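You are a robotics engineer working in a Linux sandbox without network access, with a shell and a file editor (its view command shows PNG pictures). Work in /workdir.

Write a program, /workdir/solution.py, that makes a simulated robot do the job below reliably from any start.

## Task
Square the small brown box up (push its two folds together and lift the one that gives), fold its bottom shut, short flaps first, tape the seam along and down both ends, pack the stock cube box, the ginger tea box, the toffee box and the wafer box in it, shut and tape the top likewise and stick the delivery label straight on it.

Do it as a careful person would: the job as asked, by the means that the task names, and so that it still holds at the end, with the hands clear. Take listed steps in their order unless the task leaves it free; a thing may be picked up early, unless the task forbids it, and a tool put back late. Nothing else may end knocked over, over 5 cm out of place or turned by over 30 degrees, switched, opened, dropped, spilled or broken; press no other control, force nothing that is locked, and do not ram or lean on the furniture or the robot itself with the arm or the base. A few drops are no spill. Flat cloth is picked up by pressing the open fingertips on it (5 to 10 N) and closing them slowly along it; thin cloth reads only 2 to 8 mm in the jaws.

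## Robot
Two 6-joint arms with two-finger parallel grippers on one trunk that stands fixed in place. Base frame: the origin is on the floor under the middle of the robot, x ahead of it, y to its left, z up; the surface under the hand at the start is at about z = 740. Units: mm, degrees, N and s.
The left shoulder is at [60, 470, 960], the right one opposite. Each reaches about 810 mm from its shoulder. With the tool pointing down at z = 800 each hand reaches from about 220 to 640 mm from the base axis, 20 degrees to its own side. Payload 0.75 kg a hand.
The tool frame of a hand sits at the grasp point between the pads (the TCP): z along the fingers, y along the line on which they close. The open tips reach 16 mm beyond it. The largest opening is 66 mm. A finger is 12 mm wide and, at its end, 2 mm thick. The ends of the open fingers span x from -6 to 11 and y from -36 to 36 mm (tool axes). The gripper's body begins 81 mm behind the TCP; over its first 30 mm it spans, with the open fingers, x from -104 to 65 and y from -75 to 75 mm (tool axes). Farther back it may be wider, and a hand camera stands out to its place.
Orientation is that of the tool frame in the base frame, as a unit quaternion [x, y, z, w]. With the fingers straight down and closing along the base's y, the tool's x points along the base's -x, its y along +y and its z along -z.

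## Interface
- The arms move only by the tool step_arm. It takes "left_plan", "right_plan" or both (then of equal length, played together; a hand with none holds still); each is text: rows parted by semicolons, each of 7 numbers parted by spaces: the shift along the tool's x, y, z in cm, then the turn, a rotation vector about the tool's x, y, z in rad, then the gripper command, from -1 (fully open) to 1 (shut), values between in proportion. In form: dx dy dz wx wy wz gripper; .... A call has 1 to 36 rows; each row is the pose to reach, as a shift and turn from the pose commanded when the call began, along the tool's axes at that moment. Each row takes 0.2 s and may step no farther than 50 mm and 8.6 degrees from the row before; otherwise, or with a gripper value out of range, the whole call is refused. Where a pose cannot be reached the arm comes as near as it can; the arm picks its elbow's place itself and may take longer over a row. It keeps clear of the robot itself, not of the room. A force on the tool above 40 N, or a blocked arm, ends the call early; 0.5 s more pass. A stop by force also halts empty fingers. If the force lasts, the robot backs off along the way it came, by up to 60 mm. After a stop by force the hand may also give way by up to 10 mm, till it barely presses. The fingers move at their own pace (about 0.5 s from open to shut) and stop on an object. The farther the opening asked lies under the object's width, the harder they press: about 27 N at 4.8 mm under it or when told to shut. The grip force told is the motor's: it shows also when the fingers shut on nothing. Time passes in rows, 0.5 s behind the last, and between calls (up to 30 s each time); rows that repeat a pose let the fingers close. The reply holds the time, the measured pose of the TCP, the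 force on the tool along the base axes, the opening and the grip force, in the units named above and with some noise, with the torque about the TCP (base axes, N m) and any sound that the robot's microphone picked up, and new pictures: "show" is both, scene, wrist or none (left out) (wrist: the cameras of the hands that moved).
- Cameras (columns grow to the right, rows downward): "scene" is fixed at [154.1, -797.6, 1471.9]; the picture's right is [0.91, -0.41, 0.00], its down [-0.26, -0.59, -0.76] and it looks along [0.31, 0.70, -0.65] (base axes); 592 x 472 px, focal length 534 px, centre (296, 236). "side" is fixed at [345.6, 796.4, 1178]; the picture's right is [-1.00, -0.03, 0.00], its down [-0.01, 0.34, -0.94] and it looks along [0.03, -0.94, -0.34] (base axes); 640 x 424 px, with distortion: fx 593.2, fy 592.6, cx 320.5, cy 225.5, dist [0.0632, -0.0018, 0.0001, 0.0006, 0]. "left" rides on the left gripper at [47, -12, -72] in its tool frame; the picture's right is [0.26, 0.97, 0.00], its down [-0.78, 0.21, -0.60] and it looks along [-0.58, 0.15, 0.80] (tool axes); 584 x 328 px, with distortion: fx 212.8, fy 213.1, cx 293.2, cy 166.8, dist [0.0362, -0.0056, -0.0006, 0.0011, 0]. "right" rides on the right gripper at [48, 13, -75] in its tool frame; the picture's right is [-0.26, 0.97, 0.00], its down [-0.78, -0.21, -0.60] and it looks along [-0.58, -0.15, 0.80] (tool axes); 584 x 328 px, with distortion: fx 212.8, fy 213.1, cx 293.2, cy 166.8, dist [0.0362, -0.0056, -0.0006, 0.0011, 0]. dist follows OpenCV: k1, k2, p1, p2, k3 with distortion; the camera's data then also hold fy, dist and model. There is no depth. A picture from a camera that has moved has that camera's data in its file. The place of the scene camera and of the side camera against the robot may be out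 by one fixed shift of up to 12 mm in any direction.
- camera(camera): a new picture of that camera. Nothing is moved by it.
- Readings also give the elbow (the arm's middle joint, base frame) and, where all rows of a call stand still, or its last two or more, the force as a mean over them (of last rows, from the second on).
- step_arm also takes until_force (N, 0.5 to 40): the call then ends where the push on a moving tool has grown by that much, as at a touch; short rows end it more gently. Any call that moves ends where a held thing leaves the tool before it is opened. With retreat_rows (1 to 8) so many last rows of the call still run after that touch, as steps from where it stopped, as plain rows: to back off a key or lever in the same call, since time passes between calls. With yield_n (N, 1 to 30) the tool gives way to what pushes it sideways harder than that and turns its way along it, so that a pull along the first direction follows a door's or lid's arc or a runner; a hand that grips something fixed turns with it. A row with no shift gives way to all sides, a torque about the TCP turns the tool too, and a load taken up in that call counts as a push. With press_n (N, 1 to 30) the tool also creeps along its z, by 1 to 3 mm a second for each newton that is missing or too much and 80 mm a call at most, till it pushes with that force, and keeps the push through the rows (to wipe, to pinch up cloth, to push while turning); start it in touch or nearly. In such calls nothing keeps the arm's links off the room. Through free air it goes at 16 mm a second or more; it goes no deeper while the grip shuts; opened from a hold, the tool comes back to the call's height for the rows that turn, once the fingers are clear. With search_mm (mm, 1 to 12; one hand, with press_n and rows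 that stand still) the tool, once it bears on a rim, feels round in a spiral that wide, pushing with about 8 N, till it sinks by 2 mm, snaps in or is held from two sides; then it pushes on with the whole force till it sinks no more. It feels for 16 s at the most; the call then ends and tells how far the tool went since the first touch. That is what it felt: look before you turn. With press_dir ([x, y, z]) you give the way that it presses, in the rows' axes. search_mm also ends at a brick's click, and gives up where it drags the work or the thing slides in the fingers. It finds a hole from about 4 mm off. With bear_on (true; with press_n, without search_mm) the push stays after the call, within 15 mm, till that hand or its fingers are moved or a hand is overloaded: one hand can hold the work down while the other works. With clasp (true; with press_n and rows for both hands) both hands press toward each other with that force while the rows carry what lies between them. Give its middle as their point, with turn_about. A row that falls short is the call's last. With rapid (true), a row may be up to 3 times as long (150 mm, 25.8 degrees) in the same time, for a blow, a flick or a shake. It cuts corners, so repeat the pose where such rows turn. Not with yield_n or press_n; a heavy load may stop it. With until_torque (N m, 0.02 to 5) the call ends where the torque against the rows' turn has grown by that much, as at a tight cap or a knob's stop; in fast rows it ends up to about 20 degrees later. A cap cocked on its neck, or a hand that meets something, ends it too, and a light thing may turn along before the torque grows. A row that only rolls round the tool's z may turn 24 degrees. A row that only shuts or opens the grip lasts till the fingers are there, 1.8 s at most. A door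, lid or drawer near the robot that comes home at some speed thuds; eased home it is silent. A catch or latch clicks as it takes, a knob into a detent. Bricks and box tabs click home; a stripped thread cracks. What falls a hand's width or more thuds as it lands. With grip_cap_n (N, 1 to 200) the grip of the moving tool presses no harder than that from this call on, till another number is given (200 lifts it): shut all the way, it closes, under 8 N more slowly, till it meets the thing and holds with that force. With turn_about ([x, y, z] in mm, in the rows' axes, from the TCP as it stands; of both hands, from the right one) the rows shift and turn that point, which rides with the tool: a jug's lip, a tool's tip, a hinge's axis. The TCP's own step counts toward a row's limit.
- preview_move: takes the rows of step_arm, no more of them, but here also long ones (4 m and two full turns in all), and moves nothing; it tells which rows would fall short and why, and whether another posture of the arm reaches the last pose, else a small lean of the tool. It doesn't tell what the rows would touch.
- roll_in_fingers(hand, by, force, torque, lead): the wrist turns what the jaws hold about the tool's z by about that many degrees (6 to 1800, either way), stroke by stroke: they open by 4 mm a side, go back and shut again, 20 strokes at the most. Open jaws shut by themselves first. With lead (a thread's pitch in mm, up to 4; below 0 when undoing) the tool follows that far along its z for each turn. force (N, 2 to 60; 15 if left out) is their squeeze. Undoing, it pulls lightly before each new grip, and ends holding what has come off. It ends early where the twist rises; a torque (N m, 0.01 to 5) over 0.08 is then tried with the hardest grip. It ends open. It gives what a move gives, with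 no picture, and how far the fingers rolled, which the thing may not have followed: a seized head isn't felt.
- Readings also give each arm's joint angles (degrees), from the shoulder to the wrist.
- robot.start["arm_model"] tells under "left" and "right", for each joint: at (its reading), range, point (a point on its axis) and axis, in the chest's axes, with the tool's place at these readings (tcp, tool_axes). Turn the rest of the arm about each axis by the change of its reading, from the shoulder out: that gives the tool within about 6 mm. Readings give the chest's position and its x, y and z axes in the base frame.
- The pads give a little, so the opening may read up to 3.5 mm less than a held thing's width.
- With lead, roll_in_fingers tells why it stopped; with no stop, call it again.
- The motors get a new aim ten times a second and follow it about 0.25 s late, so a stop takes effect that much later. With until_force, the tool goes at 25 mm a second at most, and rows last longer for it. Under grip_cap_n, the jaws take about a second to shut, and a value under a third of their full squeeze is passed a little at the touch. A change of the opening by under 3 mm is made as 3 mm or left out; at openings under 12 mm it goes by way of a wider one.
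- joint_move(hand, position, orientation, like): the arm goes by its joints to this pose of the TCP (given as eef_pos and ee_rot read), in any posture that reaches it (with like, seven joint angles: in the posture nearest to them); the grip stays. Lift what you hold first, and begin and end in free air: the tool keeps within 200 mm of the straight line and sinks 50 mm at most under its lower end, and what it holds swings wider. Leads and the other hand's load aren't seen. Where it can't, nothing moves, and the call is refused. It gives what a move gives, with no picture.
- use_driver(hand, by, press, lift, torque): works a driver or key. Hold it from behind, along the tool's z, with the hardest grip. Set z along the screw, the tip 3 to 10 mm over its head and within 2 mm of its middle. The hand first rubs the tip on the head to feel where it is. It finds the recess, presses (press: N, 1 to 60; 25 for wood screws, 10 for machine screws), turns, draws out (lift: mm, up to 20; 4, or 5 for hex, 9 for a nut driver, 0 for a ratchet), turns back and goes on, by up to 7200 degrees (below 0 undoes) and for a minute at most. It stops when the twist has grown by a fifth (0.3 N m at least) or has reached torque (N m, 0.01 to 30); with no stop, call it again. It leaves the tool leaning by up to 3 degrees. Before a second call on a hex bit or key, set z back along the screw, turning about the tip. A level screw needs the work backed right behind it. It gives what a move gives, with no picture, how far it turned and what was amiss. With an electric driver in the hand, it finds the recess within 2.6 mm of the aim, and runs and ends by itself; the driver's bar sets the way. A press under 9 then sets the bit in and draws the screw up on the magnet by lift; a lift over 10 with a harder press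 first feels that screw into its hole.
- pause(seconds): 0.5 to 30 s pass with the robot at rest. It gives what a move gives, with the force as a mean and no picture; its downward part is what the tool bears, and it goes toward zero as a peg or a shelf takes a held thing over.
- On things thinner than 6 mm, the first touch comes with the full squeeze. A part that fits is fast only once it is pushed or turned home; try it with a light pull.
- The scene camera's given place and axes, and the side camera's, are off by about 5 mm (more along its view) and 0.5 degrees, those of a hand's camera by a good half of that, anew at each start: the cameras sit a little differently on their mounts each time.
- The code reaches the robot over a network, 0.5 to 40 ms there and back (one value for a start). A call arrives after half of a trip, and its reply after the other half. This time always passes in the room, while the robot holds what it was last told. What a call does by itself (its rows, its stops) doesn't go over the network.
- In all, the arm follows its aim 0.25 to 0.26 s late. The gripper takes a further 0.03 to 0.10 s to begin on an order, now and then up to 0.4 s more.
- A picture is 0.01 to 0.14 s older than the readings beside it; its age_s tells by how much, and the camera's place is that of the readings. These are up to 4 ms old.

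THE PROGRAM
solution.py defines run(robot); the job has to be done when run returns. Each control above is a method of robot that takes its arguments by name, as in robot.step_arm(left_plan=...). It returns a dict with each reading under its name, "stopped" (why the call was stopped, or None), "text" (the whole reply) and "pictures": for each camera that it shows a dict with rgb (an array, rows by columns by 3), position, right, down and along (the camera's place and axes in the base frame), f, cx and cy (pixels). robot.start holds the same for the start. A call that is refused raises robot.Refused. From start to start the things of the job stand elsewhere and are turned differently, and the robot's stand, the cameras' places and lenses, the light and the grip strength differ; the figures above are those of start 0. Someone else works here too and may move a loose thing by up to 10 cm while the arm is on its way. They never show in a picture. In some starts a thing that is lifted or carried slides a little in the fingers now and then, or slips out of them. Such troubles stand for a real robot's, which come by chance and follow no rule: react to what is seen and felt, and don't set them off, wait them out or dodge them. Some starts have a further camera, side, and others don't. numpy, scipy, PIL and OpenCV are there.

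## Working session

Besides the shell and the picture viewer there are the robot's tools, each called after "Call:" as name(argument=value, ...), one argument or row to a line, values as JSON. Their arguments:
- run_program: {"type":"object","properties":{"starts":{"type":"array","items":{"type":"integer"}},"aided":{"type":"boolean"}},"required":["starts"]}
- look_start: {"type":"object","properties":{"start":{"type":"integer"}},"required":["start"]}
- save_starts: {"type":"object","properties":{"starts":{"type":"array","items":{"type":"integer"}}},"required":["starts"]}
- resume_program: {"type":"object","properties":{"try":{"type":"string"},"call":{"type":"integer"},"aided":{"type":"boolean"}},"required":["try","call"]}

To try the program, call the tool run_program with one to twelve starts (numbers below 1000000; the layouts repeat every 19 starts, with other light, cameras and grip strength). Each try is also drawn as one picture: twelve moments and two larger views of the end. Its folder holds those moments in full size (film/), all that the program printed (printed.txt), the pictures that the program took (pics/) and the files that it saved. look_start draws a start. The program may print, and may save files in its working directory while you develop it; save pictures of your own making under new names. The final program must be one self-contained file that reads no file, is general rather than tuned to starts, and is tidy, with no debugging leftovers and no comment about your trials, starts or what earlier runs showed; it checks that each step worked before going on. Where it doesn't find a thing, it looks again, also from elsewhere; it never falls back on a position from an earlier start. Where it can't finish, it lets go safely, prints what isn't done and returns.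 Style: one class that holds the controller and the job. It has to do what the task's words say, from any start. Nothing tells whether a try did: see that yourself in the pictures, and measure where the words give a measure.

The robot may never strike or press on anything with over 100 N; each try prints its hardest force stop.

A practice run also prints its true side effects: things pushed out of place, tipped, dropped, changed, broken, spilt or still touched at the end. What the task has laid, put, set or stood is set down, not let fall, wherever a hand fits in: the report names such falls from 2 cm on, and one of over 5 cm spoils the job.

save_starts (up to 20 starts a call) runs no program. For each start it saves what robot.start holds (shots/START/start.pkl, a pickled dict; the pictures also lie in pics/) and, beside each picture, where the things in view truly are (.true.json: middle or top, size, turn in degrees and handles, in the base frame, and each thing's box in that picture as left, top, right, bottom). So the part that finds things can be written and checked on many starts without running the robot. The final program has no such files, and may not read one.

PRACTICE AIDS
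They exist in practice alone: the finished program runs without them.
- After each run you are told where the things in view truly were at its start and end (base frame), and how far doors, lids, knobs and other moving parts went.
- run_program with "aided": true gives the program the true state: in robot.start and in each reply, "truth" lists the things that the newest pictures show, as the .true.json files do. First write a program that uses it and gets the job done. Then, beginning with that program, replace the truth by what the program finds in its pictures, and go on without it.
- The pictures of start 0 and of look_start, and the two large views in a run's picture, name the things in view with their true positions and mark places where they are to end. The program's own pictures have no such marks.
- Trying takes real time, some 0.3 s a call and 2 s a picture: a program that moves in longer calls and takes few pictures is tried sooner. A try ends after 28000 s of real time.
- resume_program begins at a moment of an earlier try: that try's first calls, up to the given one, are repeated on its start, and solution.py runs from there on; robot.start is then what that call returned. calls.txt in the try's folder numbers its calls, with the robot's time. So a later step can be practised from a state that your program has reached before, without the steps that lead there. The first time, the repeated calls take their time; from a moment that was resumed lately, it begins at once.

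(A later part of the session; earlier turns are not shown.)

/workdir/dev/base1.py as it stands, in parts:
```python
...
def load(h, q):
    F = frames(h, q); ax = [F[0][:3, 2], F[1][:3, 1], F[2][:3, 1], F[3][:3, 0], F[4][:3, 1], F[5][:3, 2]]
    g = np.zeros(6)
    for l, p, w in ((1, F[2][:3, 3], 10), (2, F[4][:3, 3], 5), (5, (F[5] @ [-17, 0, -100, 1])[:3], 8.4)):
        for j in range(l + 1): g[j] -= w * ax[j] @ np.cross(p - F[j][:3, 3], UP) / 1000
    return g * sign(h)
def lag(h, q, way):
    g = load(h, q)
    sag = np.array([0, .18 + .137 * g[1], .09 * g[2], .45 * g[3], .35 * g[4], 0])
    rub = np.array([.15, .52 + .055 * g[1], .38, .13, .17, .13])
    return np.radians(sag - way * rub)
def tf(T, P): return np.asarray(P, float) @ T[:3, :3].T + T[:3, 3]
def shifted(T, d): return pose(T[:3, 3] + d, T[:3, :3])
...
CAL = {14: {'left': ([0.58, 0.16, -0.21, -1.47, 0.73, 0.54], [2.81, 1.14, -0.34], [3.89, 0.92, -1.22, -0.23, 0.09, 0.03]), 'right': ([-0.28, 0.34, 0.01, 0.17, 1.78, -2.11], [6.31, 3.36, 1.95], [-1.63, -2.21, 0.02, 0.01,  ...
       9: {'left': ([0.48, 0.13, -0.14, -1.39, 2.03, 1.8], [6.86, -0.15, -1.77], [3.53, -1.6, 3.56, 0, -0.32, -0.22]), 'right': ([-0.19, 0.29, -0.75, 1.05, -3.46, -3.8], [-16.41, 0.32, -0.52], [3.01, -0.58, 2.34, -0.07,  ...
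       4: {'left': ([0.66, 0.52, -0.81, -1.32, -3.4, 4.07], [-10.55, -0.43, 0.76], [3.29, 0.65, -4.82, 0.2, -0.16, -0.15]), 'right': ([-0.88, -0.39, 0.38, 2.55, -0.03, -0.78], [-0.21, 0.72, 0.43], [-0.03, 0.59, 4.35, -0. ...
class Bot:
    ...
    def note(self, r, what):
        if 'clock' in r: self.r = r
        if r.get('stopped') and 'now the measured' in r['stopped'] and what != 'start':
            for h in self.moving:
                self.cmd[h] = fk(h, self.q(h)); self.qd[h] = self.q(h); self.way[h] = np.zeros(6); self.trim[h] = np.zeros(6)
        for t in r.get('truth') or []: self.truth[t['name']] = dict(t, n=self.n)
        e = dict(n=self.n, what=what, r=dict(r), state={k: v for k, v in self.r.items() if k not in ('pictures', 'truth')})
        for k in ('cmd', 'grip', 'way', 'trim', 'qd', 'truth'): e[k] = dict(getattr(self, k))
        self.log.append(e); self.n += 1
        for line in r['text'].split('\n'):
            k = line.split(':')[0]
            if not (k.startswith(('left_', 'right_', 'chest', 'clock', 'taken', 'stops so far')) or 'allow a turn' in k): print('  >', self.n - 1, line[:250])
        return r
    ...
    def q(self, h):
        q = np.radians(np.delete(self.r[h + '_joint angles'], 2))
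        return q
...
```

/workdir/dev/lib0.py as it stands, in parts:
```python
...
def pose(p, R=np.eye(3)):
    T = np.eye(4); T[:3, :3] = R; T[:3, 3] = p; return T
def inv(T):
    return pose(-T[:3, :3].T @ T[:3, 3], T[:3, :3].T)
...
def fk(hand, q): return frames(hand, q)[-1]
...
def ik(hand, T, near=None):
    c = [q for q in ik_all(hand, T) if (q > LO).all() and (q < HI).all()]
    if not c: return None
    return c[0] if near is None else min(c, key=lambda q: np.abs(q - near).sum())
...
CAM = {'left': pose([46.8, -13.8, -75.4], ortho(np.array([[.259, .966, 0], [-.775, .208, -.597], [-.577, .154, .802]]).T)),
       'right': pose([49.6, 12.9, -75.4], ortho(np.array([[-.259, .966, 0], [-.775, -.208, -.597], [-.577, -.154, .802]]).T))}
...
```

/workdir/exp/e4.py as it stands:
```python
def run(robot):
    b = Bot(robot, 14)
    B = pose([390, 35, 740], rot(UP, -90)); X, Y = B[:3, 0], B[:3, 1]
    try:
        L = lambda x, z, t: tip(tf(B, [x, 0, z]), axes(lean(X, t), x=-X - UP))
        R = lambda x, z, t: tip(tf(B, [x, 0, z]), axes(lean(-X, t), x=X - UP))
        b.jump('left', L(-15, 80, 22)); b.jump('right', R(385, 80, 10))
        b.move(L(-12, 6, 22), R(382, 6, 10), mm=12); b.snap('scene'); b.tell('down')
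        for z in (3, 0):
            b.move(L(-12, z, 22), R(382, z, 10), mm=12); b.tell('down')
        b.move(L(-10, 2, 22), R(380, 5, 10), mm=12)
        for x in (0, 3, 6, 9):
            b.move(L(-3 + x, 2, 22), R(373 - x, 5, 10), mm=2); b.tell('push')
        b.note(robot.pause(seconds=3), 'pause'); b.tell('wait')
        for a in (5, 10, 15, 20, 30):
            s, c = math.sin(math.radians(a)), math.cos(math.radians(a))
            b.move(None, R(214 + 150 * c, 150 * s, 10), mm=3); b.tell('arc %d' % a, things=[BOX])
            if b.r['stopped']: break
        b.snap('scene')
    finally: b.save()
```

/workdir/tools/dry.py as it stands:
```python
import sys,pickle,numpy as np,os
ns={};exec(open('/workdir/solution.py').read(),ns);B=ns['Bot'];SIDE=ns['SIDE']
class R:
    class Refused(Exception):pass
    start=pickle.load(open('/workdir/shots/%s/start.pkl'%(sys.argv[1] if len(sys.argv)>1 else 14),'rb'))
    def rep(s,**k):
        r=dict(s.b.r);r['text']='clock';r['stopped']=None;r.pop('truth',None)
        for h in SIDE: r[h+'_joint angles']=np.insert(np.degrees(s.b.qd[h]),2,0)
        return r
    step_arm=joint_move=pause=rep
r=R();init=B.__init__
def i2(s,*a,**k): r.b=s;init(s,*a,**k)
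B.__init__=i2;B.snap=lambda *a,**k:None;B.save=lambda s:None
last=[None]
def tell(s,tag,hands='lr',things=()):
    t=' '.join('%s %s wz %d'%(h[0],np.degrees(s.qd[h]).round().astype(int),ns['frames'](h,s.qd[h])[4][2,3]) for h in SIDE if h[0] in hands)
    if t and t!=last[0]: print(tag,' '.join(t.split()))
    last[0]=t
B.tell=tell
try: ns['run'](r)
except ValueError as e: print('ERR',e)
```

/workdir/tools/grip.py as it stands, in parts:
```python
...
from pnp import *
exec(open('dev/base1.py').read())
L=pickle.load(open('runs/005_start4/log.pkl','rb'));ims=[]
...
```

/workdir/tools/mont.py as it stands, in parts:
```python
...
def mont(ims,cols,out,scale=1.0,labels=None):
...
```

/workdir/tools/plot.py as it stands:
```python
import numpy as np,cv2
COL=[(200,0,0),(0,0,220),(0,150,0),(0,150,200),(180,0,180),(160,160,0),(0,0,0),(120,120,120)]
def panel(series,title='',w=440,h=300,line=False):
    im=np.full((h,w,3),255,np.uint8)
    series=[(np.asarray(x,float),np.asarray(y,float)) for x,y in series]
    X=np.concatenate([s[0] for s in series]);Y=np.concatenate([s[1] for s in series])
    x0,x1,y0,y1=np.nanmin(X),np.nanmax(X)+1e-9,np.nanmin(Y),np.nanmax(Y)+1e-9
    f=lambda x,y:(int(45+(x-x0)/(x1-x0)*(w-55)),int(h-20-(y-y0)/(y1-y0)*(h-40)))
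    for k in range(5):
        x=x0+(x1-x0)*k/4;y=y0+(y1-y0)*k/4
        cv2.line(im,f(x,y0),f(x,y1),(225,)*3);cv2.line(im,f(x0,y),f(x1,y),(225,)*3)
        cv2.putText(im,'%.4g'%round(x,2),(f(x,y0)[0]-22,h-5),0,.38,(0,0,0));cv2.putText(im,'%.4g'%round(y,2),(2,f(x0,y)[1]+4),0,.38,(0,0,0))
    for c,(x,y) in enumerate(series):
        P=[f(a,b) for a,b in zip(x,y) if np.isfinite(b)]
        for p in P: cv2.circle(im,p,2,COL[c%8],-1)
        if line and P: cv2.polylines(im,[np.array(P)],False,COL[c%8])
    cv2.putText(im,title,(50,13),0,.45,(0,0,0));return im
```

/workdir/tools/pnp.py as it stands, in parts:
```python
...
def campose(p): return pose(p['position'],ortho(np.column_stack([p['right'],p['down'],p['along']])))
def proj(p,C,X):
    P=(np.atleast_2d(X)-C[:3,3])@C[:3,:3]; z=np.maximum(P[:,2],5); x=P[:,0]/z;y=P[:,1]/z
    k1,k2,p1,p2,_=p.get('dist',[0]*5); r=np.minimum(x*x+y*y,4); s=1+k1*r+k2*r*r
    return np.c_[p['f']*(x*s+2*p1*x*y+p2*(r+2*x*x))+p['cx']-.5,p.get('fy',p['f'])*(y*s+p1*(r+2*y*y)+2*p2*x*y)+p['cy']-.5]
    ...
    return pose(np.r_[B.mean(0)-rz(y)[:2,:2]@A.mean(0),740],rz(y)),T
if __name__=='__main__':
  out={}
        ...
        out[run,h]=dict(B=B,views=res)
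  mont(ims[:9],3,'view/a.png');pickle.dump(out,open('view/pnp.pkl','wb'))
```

```bash
cd /workdir
cat > tools/gunv.py <<'E'
import sys; sys.path.insert(0,'tools')
from pnp import *
exec(open('dev/base1.py').read())
def truecam(l,h,s):
    c=CAL[s][h];q=np.radians(np.delete(l['state'][h+'_joint angles'],2));C0=campose(l['r']['pictures'][h]);q=ik(h,C0@inv(CAM[h]),q)
    return shifted(fk(h,q+np.radians(c[0])),c[1])@pose(c[2][:3])@CAM[h]@pose([0,0,0],Rot.from_rotvec(c[2][3:],degrees=True).as_matrix())
def rectify(p,C,T,xr,yr,s,step=20,gam=.7):
    a,b=np.meshgrid(np.arange(xr[0],xr[1],1/s),np.arange(yr[1],yr[0],-1/s));P=np.stack([a,b,0*a],-1)
    u=proj(p,C,tf(T,P.reshape(-1,3))).reshape(a.shape+(2,)).astype(np.float32)
    im=cv2.remap((255*(p['rgb'][:,:,::-1]/255.)**gam).astype(np.uint8),u[...,0],u[...,1],cv2.INTER_CUBIC)
    for g in range(-1000,1001,step):
        x=int((g-xr[0])*s);y=int((yr[1]-g)*s)
        if 0<=x<im.shape[1]: im[::4,x]=(0,255,0);cv2.putText(im,str(g),(x-10,im.shape[0]-4),0,.4,(0,0,255))
        if 0<=y<im.shape[0]: im[y,::4]=(0,255,0);cv2.putText(im,str(g),(0,y+4),0,.4,(0,0,255))
    return im
if __name__=='__main__':
    L=pickle.load(open('runs/003_start4/log.pkl','rb'));ims=[]
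    for n,z in ((4,794),(6,794),(4,784),(2,742)):
        l=L[n];ims.append(rectify(l['r']['pictures']['right'],truecam(l,'right',4),pose([417,-492,z]),(-170,170),(-80,80),2.6))
    mont(ims,2,'view/a.png')
E
python3 tools/gunv.py
```

```text
(no output)
```

View /workdir/view/a.png

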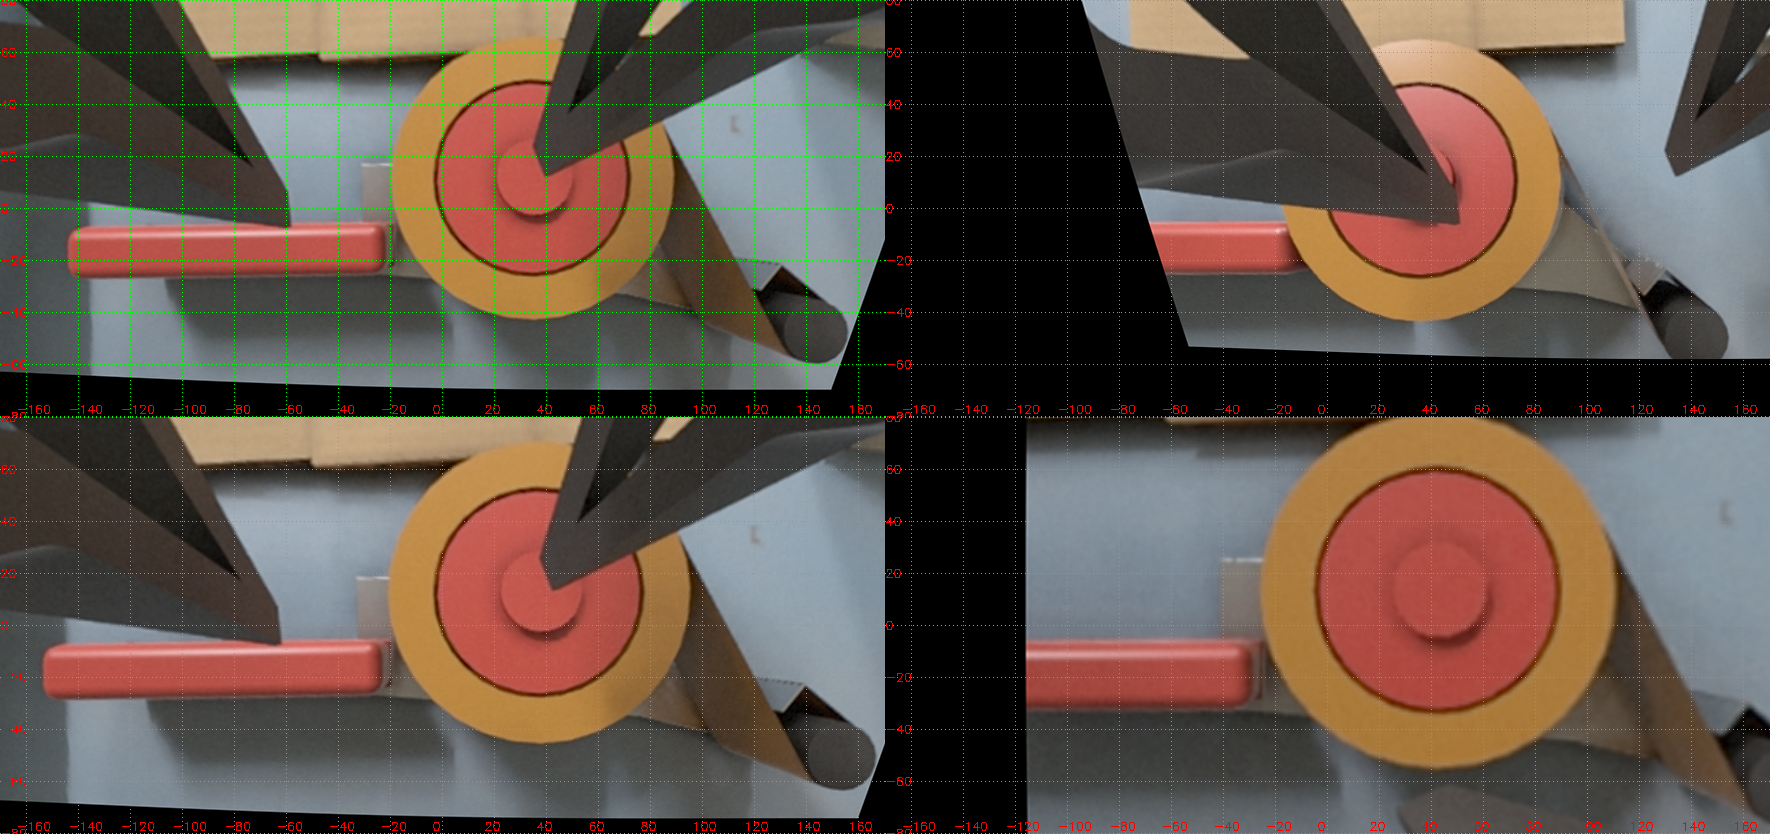

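```bash
cd /workdir && ls && cat dev/lib0.py && cat dev/base1.py && cat mk.sh && ls exp tools runs
```

```text
dev
exp
mk.sh
pics
runs
shots
solution.py
start0
tools
view
import json, math, time
import numpy as np
import cv2
from scipy.spatial.transform import Rotation as Rot

SIDE = {'left': 1.0, 'right': -1.0}
LO = np.radians([-175, -104, 2, -175, -105, -175.])
HI = np.radians([175, 70, 178, 175, 126, 175.])
UP = np.array([0, 0, 1.])

def unit(v):
    v = np.asarray(v, float); return v / np.linalg.norm(v)
def rot(axis, deg):
    return Rot.from_rotvec(unit(axis) * math.radians(deg)).as_matrix()
def rx(a): c, s = math.cos(a), math.sin(a); return np.array([[1, 0, 0], [0, c, -s], [0, s, c]])
def ry(a): c, s = math.cos(a), math.sin(a); return np.array([[c, 0, s], [0, 1, 0], [-s, 0, c]])
def rz(a): c, s = math.cos(a), math.sin(a); return np.array([[c, -s, 0], [s, c, 0], [0, 0, 1]])
def pose(p, R=np.eye(3)):
    T = np.eye(4); T[:3, :3] = R; T[:3, 3] = p; return T
def inv(T):
    return pose(-T[:3, :3].T @ T[:3, 3], T[:3, :3].T)
def axes(z, y=None, x=None):
    z = unit(z)
    if y is not None:
        x = unit(np.cross(y, z)); y = np.cross(z, x)
    else:
        y = unit(np.cross(z, x)); x = np.cross(y, z)
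    return np.column_stack([x, y, z])
DOWN = axes([0, 0, -1], [0, 1, 0])
FLANGE = np.array([[0, 0, 1.], [0, 1, 0], [-1, 0, 0]])   # tool axes in the last link
def sign(hand):
    s = -SIDE[hand]; return np.array([s, 1, 1, s, 1, s])
def frames(hand, q):
    """link frames for joint readings q (rad, 6)."""
    q = np.asarray(q) * sign(hand)
    p = np.array([60, 470 * SIDE[hand], 960.]); R = rz(q[0]); F = [pose(p, R)]
    R = R @ ry(q[1]); F.append(pose(p, R))
    p = p + R @ [59.55, 0, 300]; R = R @ ry(q[2] - math.pi / 2); F.append(pose(p, R))
    p = p + R @ [200, 0, 0]; R = R @ rx(q[3]); F.append(pose(p, R))
    p = p + R @ [100, 0, 0]; R = R @ ry(q[4]); F.append(pose(p, R))
    p = p + R @ [199.74, 0, 0]; R = R @ rx(q[5]); F.append(pose(p, R @ FLANGE))
    return F
def fk(hand, q): return frames(hand, q)[-1]
def jac(hand, q):
    F = frames(hand, q); p = F[-1][:3, 3]
    ax = [F[0][:3, 2], F[1][:3, 1], F[2][:3, 1], F[3][:3, 0], F[4][:3, 1], F[5][:3, 2]]
    J = np.array([np.r_[np.cross(a, p - f[:3, 3]), a] for a, f in zip(ax, F)]).T
    return J * sign(hand)
def ik_all(hand, T):
    R = T[:3, :3] @ FLANGE.T
    w = T[:3, 3] - 199.74 * R[:, 0] - [60, 470 * SIDE[hand], 960.]
    q0 = math.atan2(w[1], w[0]); r = math.hypot(w[0], w[1]); d = math.hypot(r, w[2])
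    a = math.hypot(59.55, 300); b = 300.; off = math.atan2(59.55, 300)
    if d > a + b - 1e-6 or d < 20: return []
    A = math.acos((a * a + d * d - b * b) / (2 * a * d)); B = math.acos((a * a + b * b - d * d) / (2 * a * b))
    q1 = math.pi / 2 - (math.atan2(w[2], r) + A) - off
    q2 = math.pi - B + off
    M = (rz(q0) @ ry(q1 + q2 - math.pi / 2)).T @ R
    out = []
    for s in (1, -1):
        q4 = s * math.acos(max(-1, min(1, M[0, 0])))
        q3 = math.atan2(s * M[1, 0], -s * M[2, 0]); q5 = math.atan2(s * M[0, 1], s * M[0, 2])
        out.append(np.array([q0, q1, q2, q3, q4, q5]) * sign(hand))
    return out
def ik(hand, T, near=None):
    c = [q for q in ik_all(hand, T) if (q > LO).all() and (q < HI).all()]
    if not c: return None
    return c[0] if near is None else min(c, key=lambda q: np.abs(q - near).sum())
def between(A, B, s):
    w = Rot.from_matrix(A[:3, :3].T @ B[:3, :3]).as_rotvec()
    return pose(A[:3, 3] + s * (B[:3, 3] - A[:3, 3]), A[:3, :3] @ Rot.from_rotvec(s * w).as_matrix())
def gap(A, B):
    return np.linalg.norm(A[:3, 3] - B[:3, 3]), math.degrees(Rot.from_matrix(A[:3, :3].T @ B[:3, :3]).magnitude())
def ortho(M):
    return Rot.from_matrix(M).as_matrix()
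CAM = {'left': pose([46.8, -13.8, -75.4], ortho(np.array([[.259, .966, 0], [-.775, .208, -.597], [-.577, .154, .802]]).T)),
       'right': pose([49.6, 12.9, -75.4], ortho(np.array([[-.259, .966, 0], [-.775, -.208, -.597], [-.577, -.154, .802]]).T))}
def view(h, eye, at, down, above=22):
    z = unit(np.subtract(at, eye)); R = axes(z, y=down) @ rx(math.radians(-above))
    return pose(eye, R) @ inv(CAM[h])

import pickle
def load(h, q):
    F = frames(h, q); ax = [F[0][:3, 2], F[1][:3, 1], F[2][:3, 1], F[3][:3, 0], F[4][:3, 1], F[5][:3, 2]]
    g = np.zeros(6)
    for l, p, w in ((1, F[2][:3, 3], 10), (2, F[4][:3, 3], 5), (5, (F[5] @ [-17, 0, -100, 1])[:3], 8.4)):
        for j in range(l + 1): g[j] -= w * ax[j] @ np.cross(p - F[j][:3, 3], UP) / 1000
    return g * sign(h)
def lag(h, q, way):
    g = load(h, q)
    sag = np.array([0, .18 + .137 * g[1], .09 * g[2], .45 * g[3], .35 * g[4], 0])
    rub = np.array([.15, .52 + .055 * g[1], .38, .13, .17, .13])
    return np.radians(sag - way * rub)
def tf(T, P): return np.asarray(P, float) @ T[:3, :3].T + T[:3, 3]
def shifted(T, d): return pose(T[:3, 3] + d, T[:3, :3])
def back(T, d): return T @ pose([0, 0, -d])
def tip(p, R): return pose(np.asarray(p, float) - 16 * R[:, 2], R)
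def about(p, axis, deg): return pose(p, rot(axis, deg)) @ pose(-np.asarray(p, float))
def jaw(mm): return 1 - mm / 33
np.set_printoptions(precision=1, suppress=True, linewidth=200)
CAL = {14: {'left': ([0.58, 0.16, -0.21, -1.47, 0.73, 0.54], [2.81, 1.14, -0.34], [3.89, 0.92, -1.22, -0.23, 0.09, 0.03]), 'right': ([-0.28, 0.34, 0.01, 0.17, 1.78, -2.11], [6.31, 3.36, 1.95], [-1.63, -2.21, 0.02, 0.01, 0.04, 0.06])},
       9: {'left': ([0.48, 0.13, -0.14, -1.39, 2.03, 1.8], [6.86, -0.15, -1.77], [3.53, -1.6, 3.56, 0, -0.32, -0.22]), 'right': ([-0.19, 0.29, -0.75, 1.05, -3.46, -3.8], [-16.41, 0.32, -0.52], [3.01, -0.58, 2.34, -0.07, -0.02, 0.01])},
       4: {'left': ([0.66, 0.52, -0.81, -1.32, -3.4, 4.07], [-10.55, -0.43, 0.76], [3.29, 0.65, -4.82, 0.2, -0.16, -0.15]), 'right': ([-0.88, -0.39, 0.38, 2.55, -0.03, -0.78], [-0.21, 0.72, 0.43], [-0.03, 0.59, 4.35, -0.21, -0.18, -0.15])}}
class Bot:
    def __init__(self, robot, start, resume=None):
        self.robot = robot; self.r = robot.start; self.log = []; self.n = 0
        self.off = {h: np.radians(CAL[start][h][0]) for h in SIDE}; self.base = {h: np.array(CAL[start][h][1]) for h in SIDE}
        self.way = {h: np.zeros(6) for h in SIDE}; self.trim = {h: np.zeros(6) for h in SIDE}
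        self.qd = {h: self.q(h) for h in SIDE}
        self.cmd = {h: fk(h, self.qd[h] - lag(h, self.qd[h], 0)) for h in SIDE}
        self.grip = {h: -1.0 for h in SIDE}
        self.truth = {}
        if resume:
            L = pickle.load(open('/workdir/runs/%s/log.pkl' % resume[0], 'rb'))
            l = [l for l in L if l['n'] == resume[1]][-1]; self.n = resume[1]
            for k in ('cmd', 'grip', 'way', 'trim', 'qd', 'truth'): setattr(self, k, dict(l[k]))
            self.r = l['state']
        self.note(robot.start, 'start')
    def note(self, r, what):
        if 'clock' in r: self.r = r
        if r.get('stopped') and 'now the measured' in r['stopped'] and what != 'start':
            for h in self.moving:
                self.cmd[h] = fk(h, self.q(h)); self.qd[h] = self.q(h); self.way[h] = np.zeros(6); self.trim[h] = np.zeros(6)
        for t in r.get('truth') or []: self.truth[t['name']] = dict(t, n=self.n)
        e = dict(n=self.n, what=what, r=dict(r), state={k: v for k, v in self.r.items() if k not in ('pictures', 'truth')})
        for k in ('cmd', 'grip', 'way', 'trim', 'qd', 'truth'): e[k] = dict(getattr(self, k))
        self.log.append(e); self.n += 1
        for line in r['text'].split('\n'):
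            k = line.split(':')[0]
            if not (k.startswith(('left_', 'right_', 'chest', 'clock', 'taken', 'stops so far')) or 'allow a turn' in k): print('  >', self.n - 1, line[:250])
        return r
    def save(self): pickle.dump(self.log, open('log.pkl', 'wb'))
    def q(self, h):
        q = np.radians(np.delete(self.r[h + '_joint angles'], 2))
        return q
    def real(self, h, q): return shifted(fk(h, q + self.off[h]), self.base[h])
    def at(self, h): return self.real(h, self.q(h))
    def aim(self, h): return self.real(h, self.qd[h])
    def solve(self, h, T, near=None):
        c = [q - self.off[h] for q in ik_all(h, shifted(T, -self.base[h]))]
        c = [q for q in c if (q > LO + .05).all() and (q < HI - .05).all()]
        if not c: raise ValueError('out of reach %s %s %s' % (h, T[:3, 3], np.degrees(ik_all(h, T))))
        return c[0] if near is None else min(c, key=lambda q: np.abs(q - near).sum())
    def drive(self, h, q):
        self.way[h] = np.clip(self.way[h] + np.degrees(q - self.qd[h]) / .1, -1, 1); self.qd[h] = q
        return fk(h, q - lag(h, q, self.way[h]) + self.trim[h])
    def jump(self, h, T, near=None):
        self.trim[h] = np.zeros(6)
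        q = self.solve(h, T, near); C = self.drive(h, q)
        r = self.robot.joint_move(hand=h, position=C[:3, 3].tolist(), orientation=Rot.from_matrix(C[:3, :3]).as_quat().tolist(), like=np.insert(np.degrees(q), 2, 0).tolist())
        self.cmd[h] = C
        return self.note(r, 'jump')
    def rows(self, paths, grips=None, **kw):
        n = len(next(iter(paths.values())))
        for a in range(0, n, 36):
            args = {}; self.moving = list(paths)
            for h, P in paths.items():
                out = []; C0 = self.cmd[h]
                for k, q in enumerate(P[a:a + 36]):
                    self.cmd[h] = self.drive(h, q); D = inv(C0) @ self.cmd[h]
                    if grips and h in grips: self.grip[h] = grips[h] if np.isscalar(grips[h]) else grips[h][a + k]
                    out.append(' '.join('%.5f' % v for v in [*D[:3, 3] / 10, *Rot.from_matrix(D[:3, :3]).as_rotvec(), self.grip[h]]))
                args[h + '_plan'] = ';'.join(out)
            r = self.note(self.robot.step_arm(**args, **kw), 'rows')
            if 'out of reach' in r['text']: raise ValueError('fell short')
            if r['stopped']: break
        return r
    def move(self, left=None, right=None, mm=24, deg=5, grips=None, hold=0, **kw):
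        way = {h: ([T] if isinstance(T, np.ndarray) else list(T)) for h, T in (('left', left), ('right', right)) if T is not None}
        P = {h: [self.qd[h]] for h in way}; at = {h: self.aim(h) for h in way}
        for k in range(len(next(iter(way.values())))):
            n = max(max(math.ceil(gap(at[h], way[h][k])[0] / mm), math.ceil(gap(at[h], way[h][k])[1] / deg), 1) for h in way)
            for h in way:
                for i in range(n):
                    P[h].append(self.solve(h, between(at[h], way[h][k], (i + 1) / n), P[h][-1]))
                    if np.abs(P[h][-1] - P[h][-2]).max() > .45: raise ValueError('flip %s %s %s' % (h, np.degrees(P[h][-2]), np.degrees(P[h][-1])))
                at[h] = way[h][k]
        return self.rows({h: P[h][1:] + P[h][-1:] * hold for h in way}, grips, **kw)
    def settle(self, *hands):
        for h in hands:
            e = self.qd[h] - self.q(h)
            self.trim[h] = self.trim[h] + np.where(e * self.way[h] > 0, e, 0)
        return self.rows({h: [self.qd[h]] for h in hands})
    def jaws(self, h, mm, **kw):
        return self.rows({h: [self.qd[h]] * 2}, {h: jaw(mm)}, **kw)
    def snap(self, cam, name=None):
        r = self.note(self.robot.camera(camera=cam), 'cam'); self.log[-1]['name'] = name
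        p = r['pictures'][cam]
        cv2.imwrite('%03d_%s.png' % (self.n - 1, name or cam), p['rgb'][:, :, ::-1])
        return p
    def tell(self, tag, hands='lr', things=()):
        s = '%d %s t=%.0f' % (self.n - 1, tag, self.r['clock'])
        for h in SIDE:
            if h[0] in hands: s += ' | %s %s e%s F%s w%.1f' % (h[0].upper(), self.at(h)[:3, 3].round().astype(int), self.at(h)[:3, 3] - self.aim(h)[:3, 3], np.round(self.r[h + '_contact_force']).astype(int), self.r[h + '_width'])
        ang = {''.join(w[0] for w in n.split()[3:]): t['now'] for n, t in sorted(self.truth.items()) if 'now' in t and t['n'] == self.n - 1}
        s += ' | ' + ' '.join('%s %d' % a for a in ang.items() if a[1] != 0 and (a[0] not in ('bw', 'rw') or 'lw' not in ang))
        for n in things:
            t = self.truth.get(n)
            if t and t['n'] == self.n - 1: s += ' | %s %s y%d t%d %s' % (n[:5], np.array(t['centre'], int), t['yaw'], t['tilt'], np.array(t.get('handles', []), int).ravel())
        print(' '.join(s.split()))
BOX = 'small brown box'; GUN = 'red tape gun'
def lean(d, deg):
    """tool z: down, leaning by deg so that it points toward the horizontal direction d."""
    a = math.radians(deg); return unit(d) * math.sin(a) - UP * math.cos(a)
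def box_frame(b):
    """frame at the left fold of the front wall, from the truth, box lying on its front wall"""
    t = b.truth[BOX + ' inside']; R = rot(UP, t['yaw'])
    return pose(np.r_[t['top'][:2], 740] + R @ [-110, 44.5, 0], R)
#!/bin/bash
cat "$@" > /workdir/solution.py && python3 -m py_compile /workdir/solution.py && rm -rf /workdir/__pycache__
exp:
e1.py
e2.py
e3.py
e4.py
e5.py
e6.py

runs:
002_start4
003_start4
004_start14
004_start4
004_start9
005_start4
006_start14
007_start14
008_start14
009_start14
010_start14
011_start14
012_start14

tools:
dry.py
fitarm.py
fitarm2.py
grip.py
gunv.py
mont.py
plot.py
pnp.py
sag.py
sag2.py
t_kin.py
```

```bash
cd /workdir && cat exp/e4.py && cat exp/e5.py | head -60 && cat tools/dry.py && cat shots/14/*scene*.true.json 2>/dev/null | head -100; ls shots/14 shots/14/pics
```

```text
def run(robot):
    b = Bot(robot, 14)
    B = pose([390, 35, 740], rot(UP, -90)); X, Y = B[:3, 0], B[:3, 1]
    try:
        L = lambda x, z, t: tip(tf(B, [x, 0, z]), axes(lean(X, t), x=-X - UP))
        R = lambda x, z, t: tip(tf(B, [x, 0, z]), axes(lean(-X, t), x=X - UP))
        b.jump('left', L(-15, 80, 22)); b.jump('right', R(385, 80, 10))
        b.move(L(-12, 6, 22), R(382, 6, 10), mm=12); b.snap('scene'); b.tell('down')
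        for z in (3, 0):
            b.move(L(-12, z, 22), R(382, z, 10), mm=12); b.tell('down')
        b.move(L(-10, 2, 22), R(380, 5, 10), mm=12)
        for x in (0, 3, 6, 9):
            b.move(L(-3 + x, 2, 22), R(373 - x, 5, 10), mm=2); b.tell('push')
        b.note(robot.pause(seconds=3), 'pause'); b.tell('wait')
        for a in (5, 10, 15, 20, 30):
            s, c = math.sin(math.radians(a)), math.cos(math.radians(a))
            b.move(None, R(214 + 150 * c, 150 * s, 10), mm=3); b.tell('arc %d' % a, things=[BOX])
            if b.r['stopped']: break
        b.snap('scene')
    finally: b.save()
def run(robot):
    b = Bot(robot, 14, ('009_start14', 29))
    B = box_frame(b); X, Y = B[:3, 0], B[:3, 1]
    def wait(*ks):
        for k in ks: b.note(robot.pause(seconds=k), 'pause'); b.tell('wait', '')
    try:
        L = lambda x, z, t: tip(tf(B, [x, 0, z]), axes(lean(X, t), x=-X - UP))
        b.move([L(0, 230, 40), L(90, 180, 35), L(90, 145, 35)]); b.tell('press')
        b.move(None, [shifted(b.aim('right'), X * 20 + UP * 30), shifted(b.aim('right'), X * 110 + UP * 30)], grips={'right': 1}); b.tell('off')
        def F(a, r=60):
            B = box_frame(b); X, Y = B[:3, 0], B[:3, 1]
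            s, c = math.sin(math.radians(a)), math.cos(math.radians(a))
            p = np.array([220, -46.5, 90]) + r * np.array([-s, -c, 0]) + 5 * np.array([c, -s, 0])
            z = lean(-X + (.5 + max(a, 0) / 70) * Y, 70)
            return tip(tf(B, p), axes(z, x=-UP))
        b.jump('right', shifted(F(-40), [0, 0, 60]), np.zeros(6)); b.move(None, F(-20)); b.snap('scene'); b.snap('side'); print(np.degrees(b.qd['right']))
        lo = -10
        for a, hold in ((30, 0), (60, 0), (90, 0), (90, 30), (110, 0), (130, 0), (150, 0)):
            b.move(None, [F(k) for k in range(lo, a + 1, 10)]); b.move(None, F(a)); b.tell('fold %d' % a, 'r', [BOX])
            if hold: wait(hold); b.snap('side')
            b.move(None, [F(k) for k in range(a, lo - 1, -10)]); b.tell('free', 'r')
        wait(30)
        b.snap('scene')
    finally: b.save()
import sys,pickle,numpy as np,os
ns={};exec(open('/workdir/solution.py').read(),ns);B=ns['Bot'];SIDE=ns['SIDE']
class R:
    class Refused(Exception):pass
    start=pickle.load(open('/workdir/shots/%s/start.pkl'%(sys.argv[1] if len(sys.argv)>1 else 14),'rb'))
    def rep(s,**k):
        r=dict(s.b.r);r['text']='clock';r['stopped']=None;r.pop('truth',None)
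        for h in SIDE: r[h+'_joint angles']=np.insert(np.degrees(s.b.qd[h]),2,0)
        return r
    step_arm=joint_move=pause=rep
r=R();init=B.__init__
def i2(s,*a,**k): r.b=s;init(s,*a,**k)
B.__init__=i2;B.snap=lambda *a,**k:None;B.save=lambda s:None
last=[None]
def tell(s,tag,hands='lr',things=()):
    t=' '.join('%s %s wz %d'%(h[0],np.degrees(s.qd[h]).round().astype(int),ns['frames'](h,s.qd[h])[4][2,3]) for h in SIDE if h[0] in hands)
    if t and t!=last[0]: print(tag,' '.join(t.split()))
    last[0]=t
B.tell=tell
try: ns['run'](r)
except ValueError as e: print('ERR',e)
shots/14:
pics
start.pkl

shots/14/pics:
000_left.json
000_left.png
000_left.true.json
000_right.json
000_right.png
000_right.true.json
000_scene.json
000_scene.png
000_scene.true.json
000_side.json
000_side.png
000_side.true.json
```

View /workdir/start0/pics/000_scene.png

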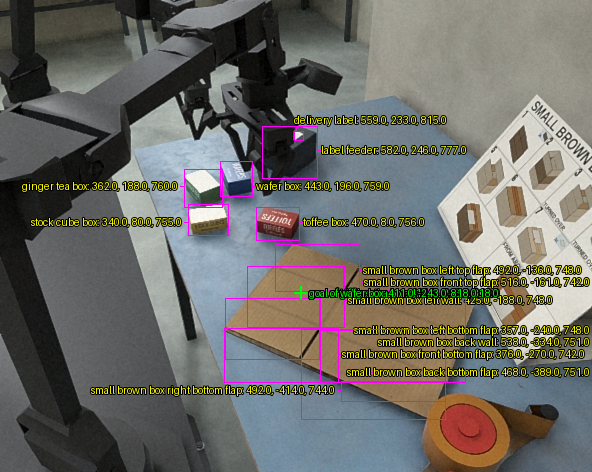

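```bash
cd /workdir && python3 -c "
import json
seen=set()
for c in ['scene','side','left','right']:
    for t in json.load(open('shots/14/pics/000_%s.true.json'%c)):
        if t['name'] in seen: continue
        seen.add(t['name']); t.pop('box',None); print(t)
"; ls view runs/003_start4 runs/003_start4/pics | head -120
```

```text
runs/003_start4:
002_gun_top.png
004_gun_top2.png
006_gun_top3.png
008_gun_a.png
010_gun_a2.png
012_gun_top.png
014_gun_b.png
016_gun_b2.png
018_gun_top.png
020_board.png
021_scene.png
023_label2.png
025_label3.png
calls.txt
film
film.png
log.pkl
pics
printed.txt
solution.py

runs/003_start4/pics:
000_left.json
000_left.png
000_right.json
000_right.png
000_scene.json
000_scene.png
000_side.json
000_side.png
002_right.json
002_right.png
004_right.json
004_right.png
006_right.json
006_right.png
009_right.json
009_right.png
011_right.json
011_right.png
013_right.json
013_right.png
015_right.json
015_right.png
018_right.json
018_right.png
020_right.json
020_right.png
022_right.json
022_right.png
023_scene.json
023_scene.png
025_left.json
025_left.png
027_left.json
027_left.png

view:
a.png
b.png
cal.pkl
mask_004_start14_left.png
mask_004_start14_right.png
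mask_004_start4_left.png
mask_004_start4_right.png
mask_004_start9_left.png
mask_004_start9_right.png
pnp.pkl
s1.png
s2.pngTraceback (most recent call last):
  File "<string>", line 6, in <module>
    if t['name'] in seen: continue
       ~^^^^^^^^
TypeError: string indices must be integers, not 'str'
```

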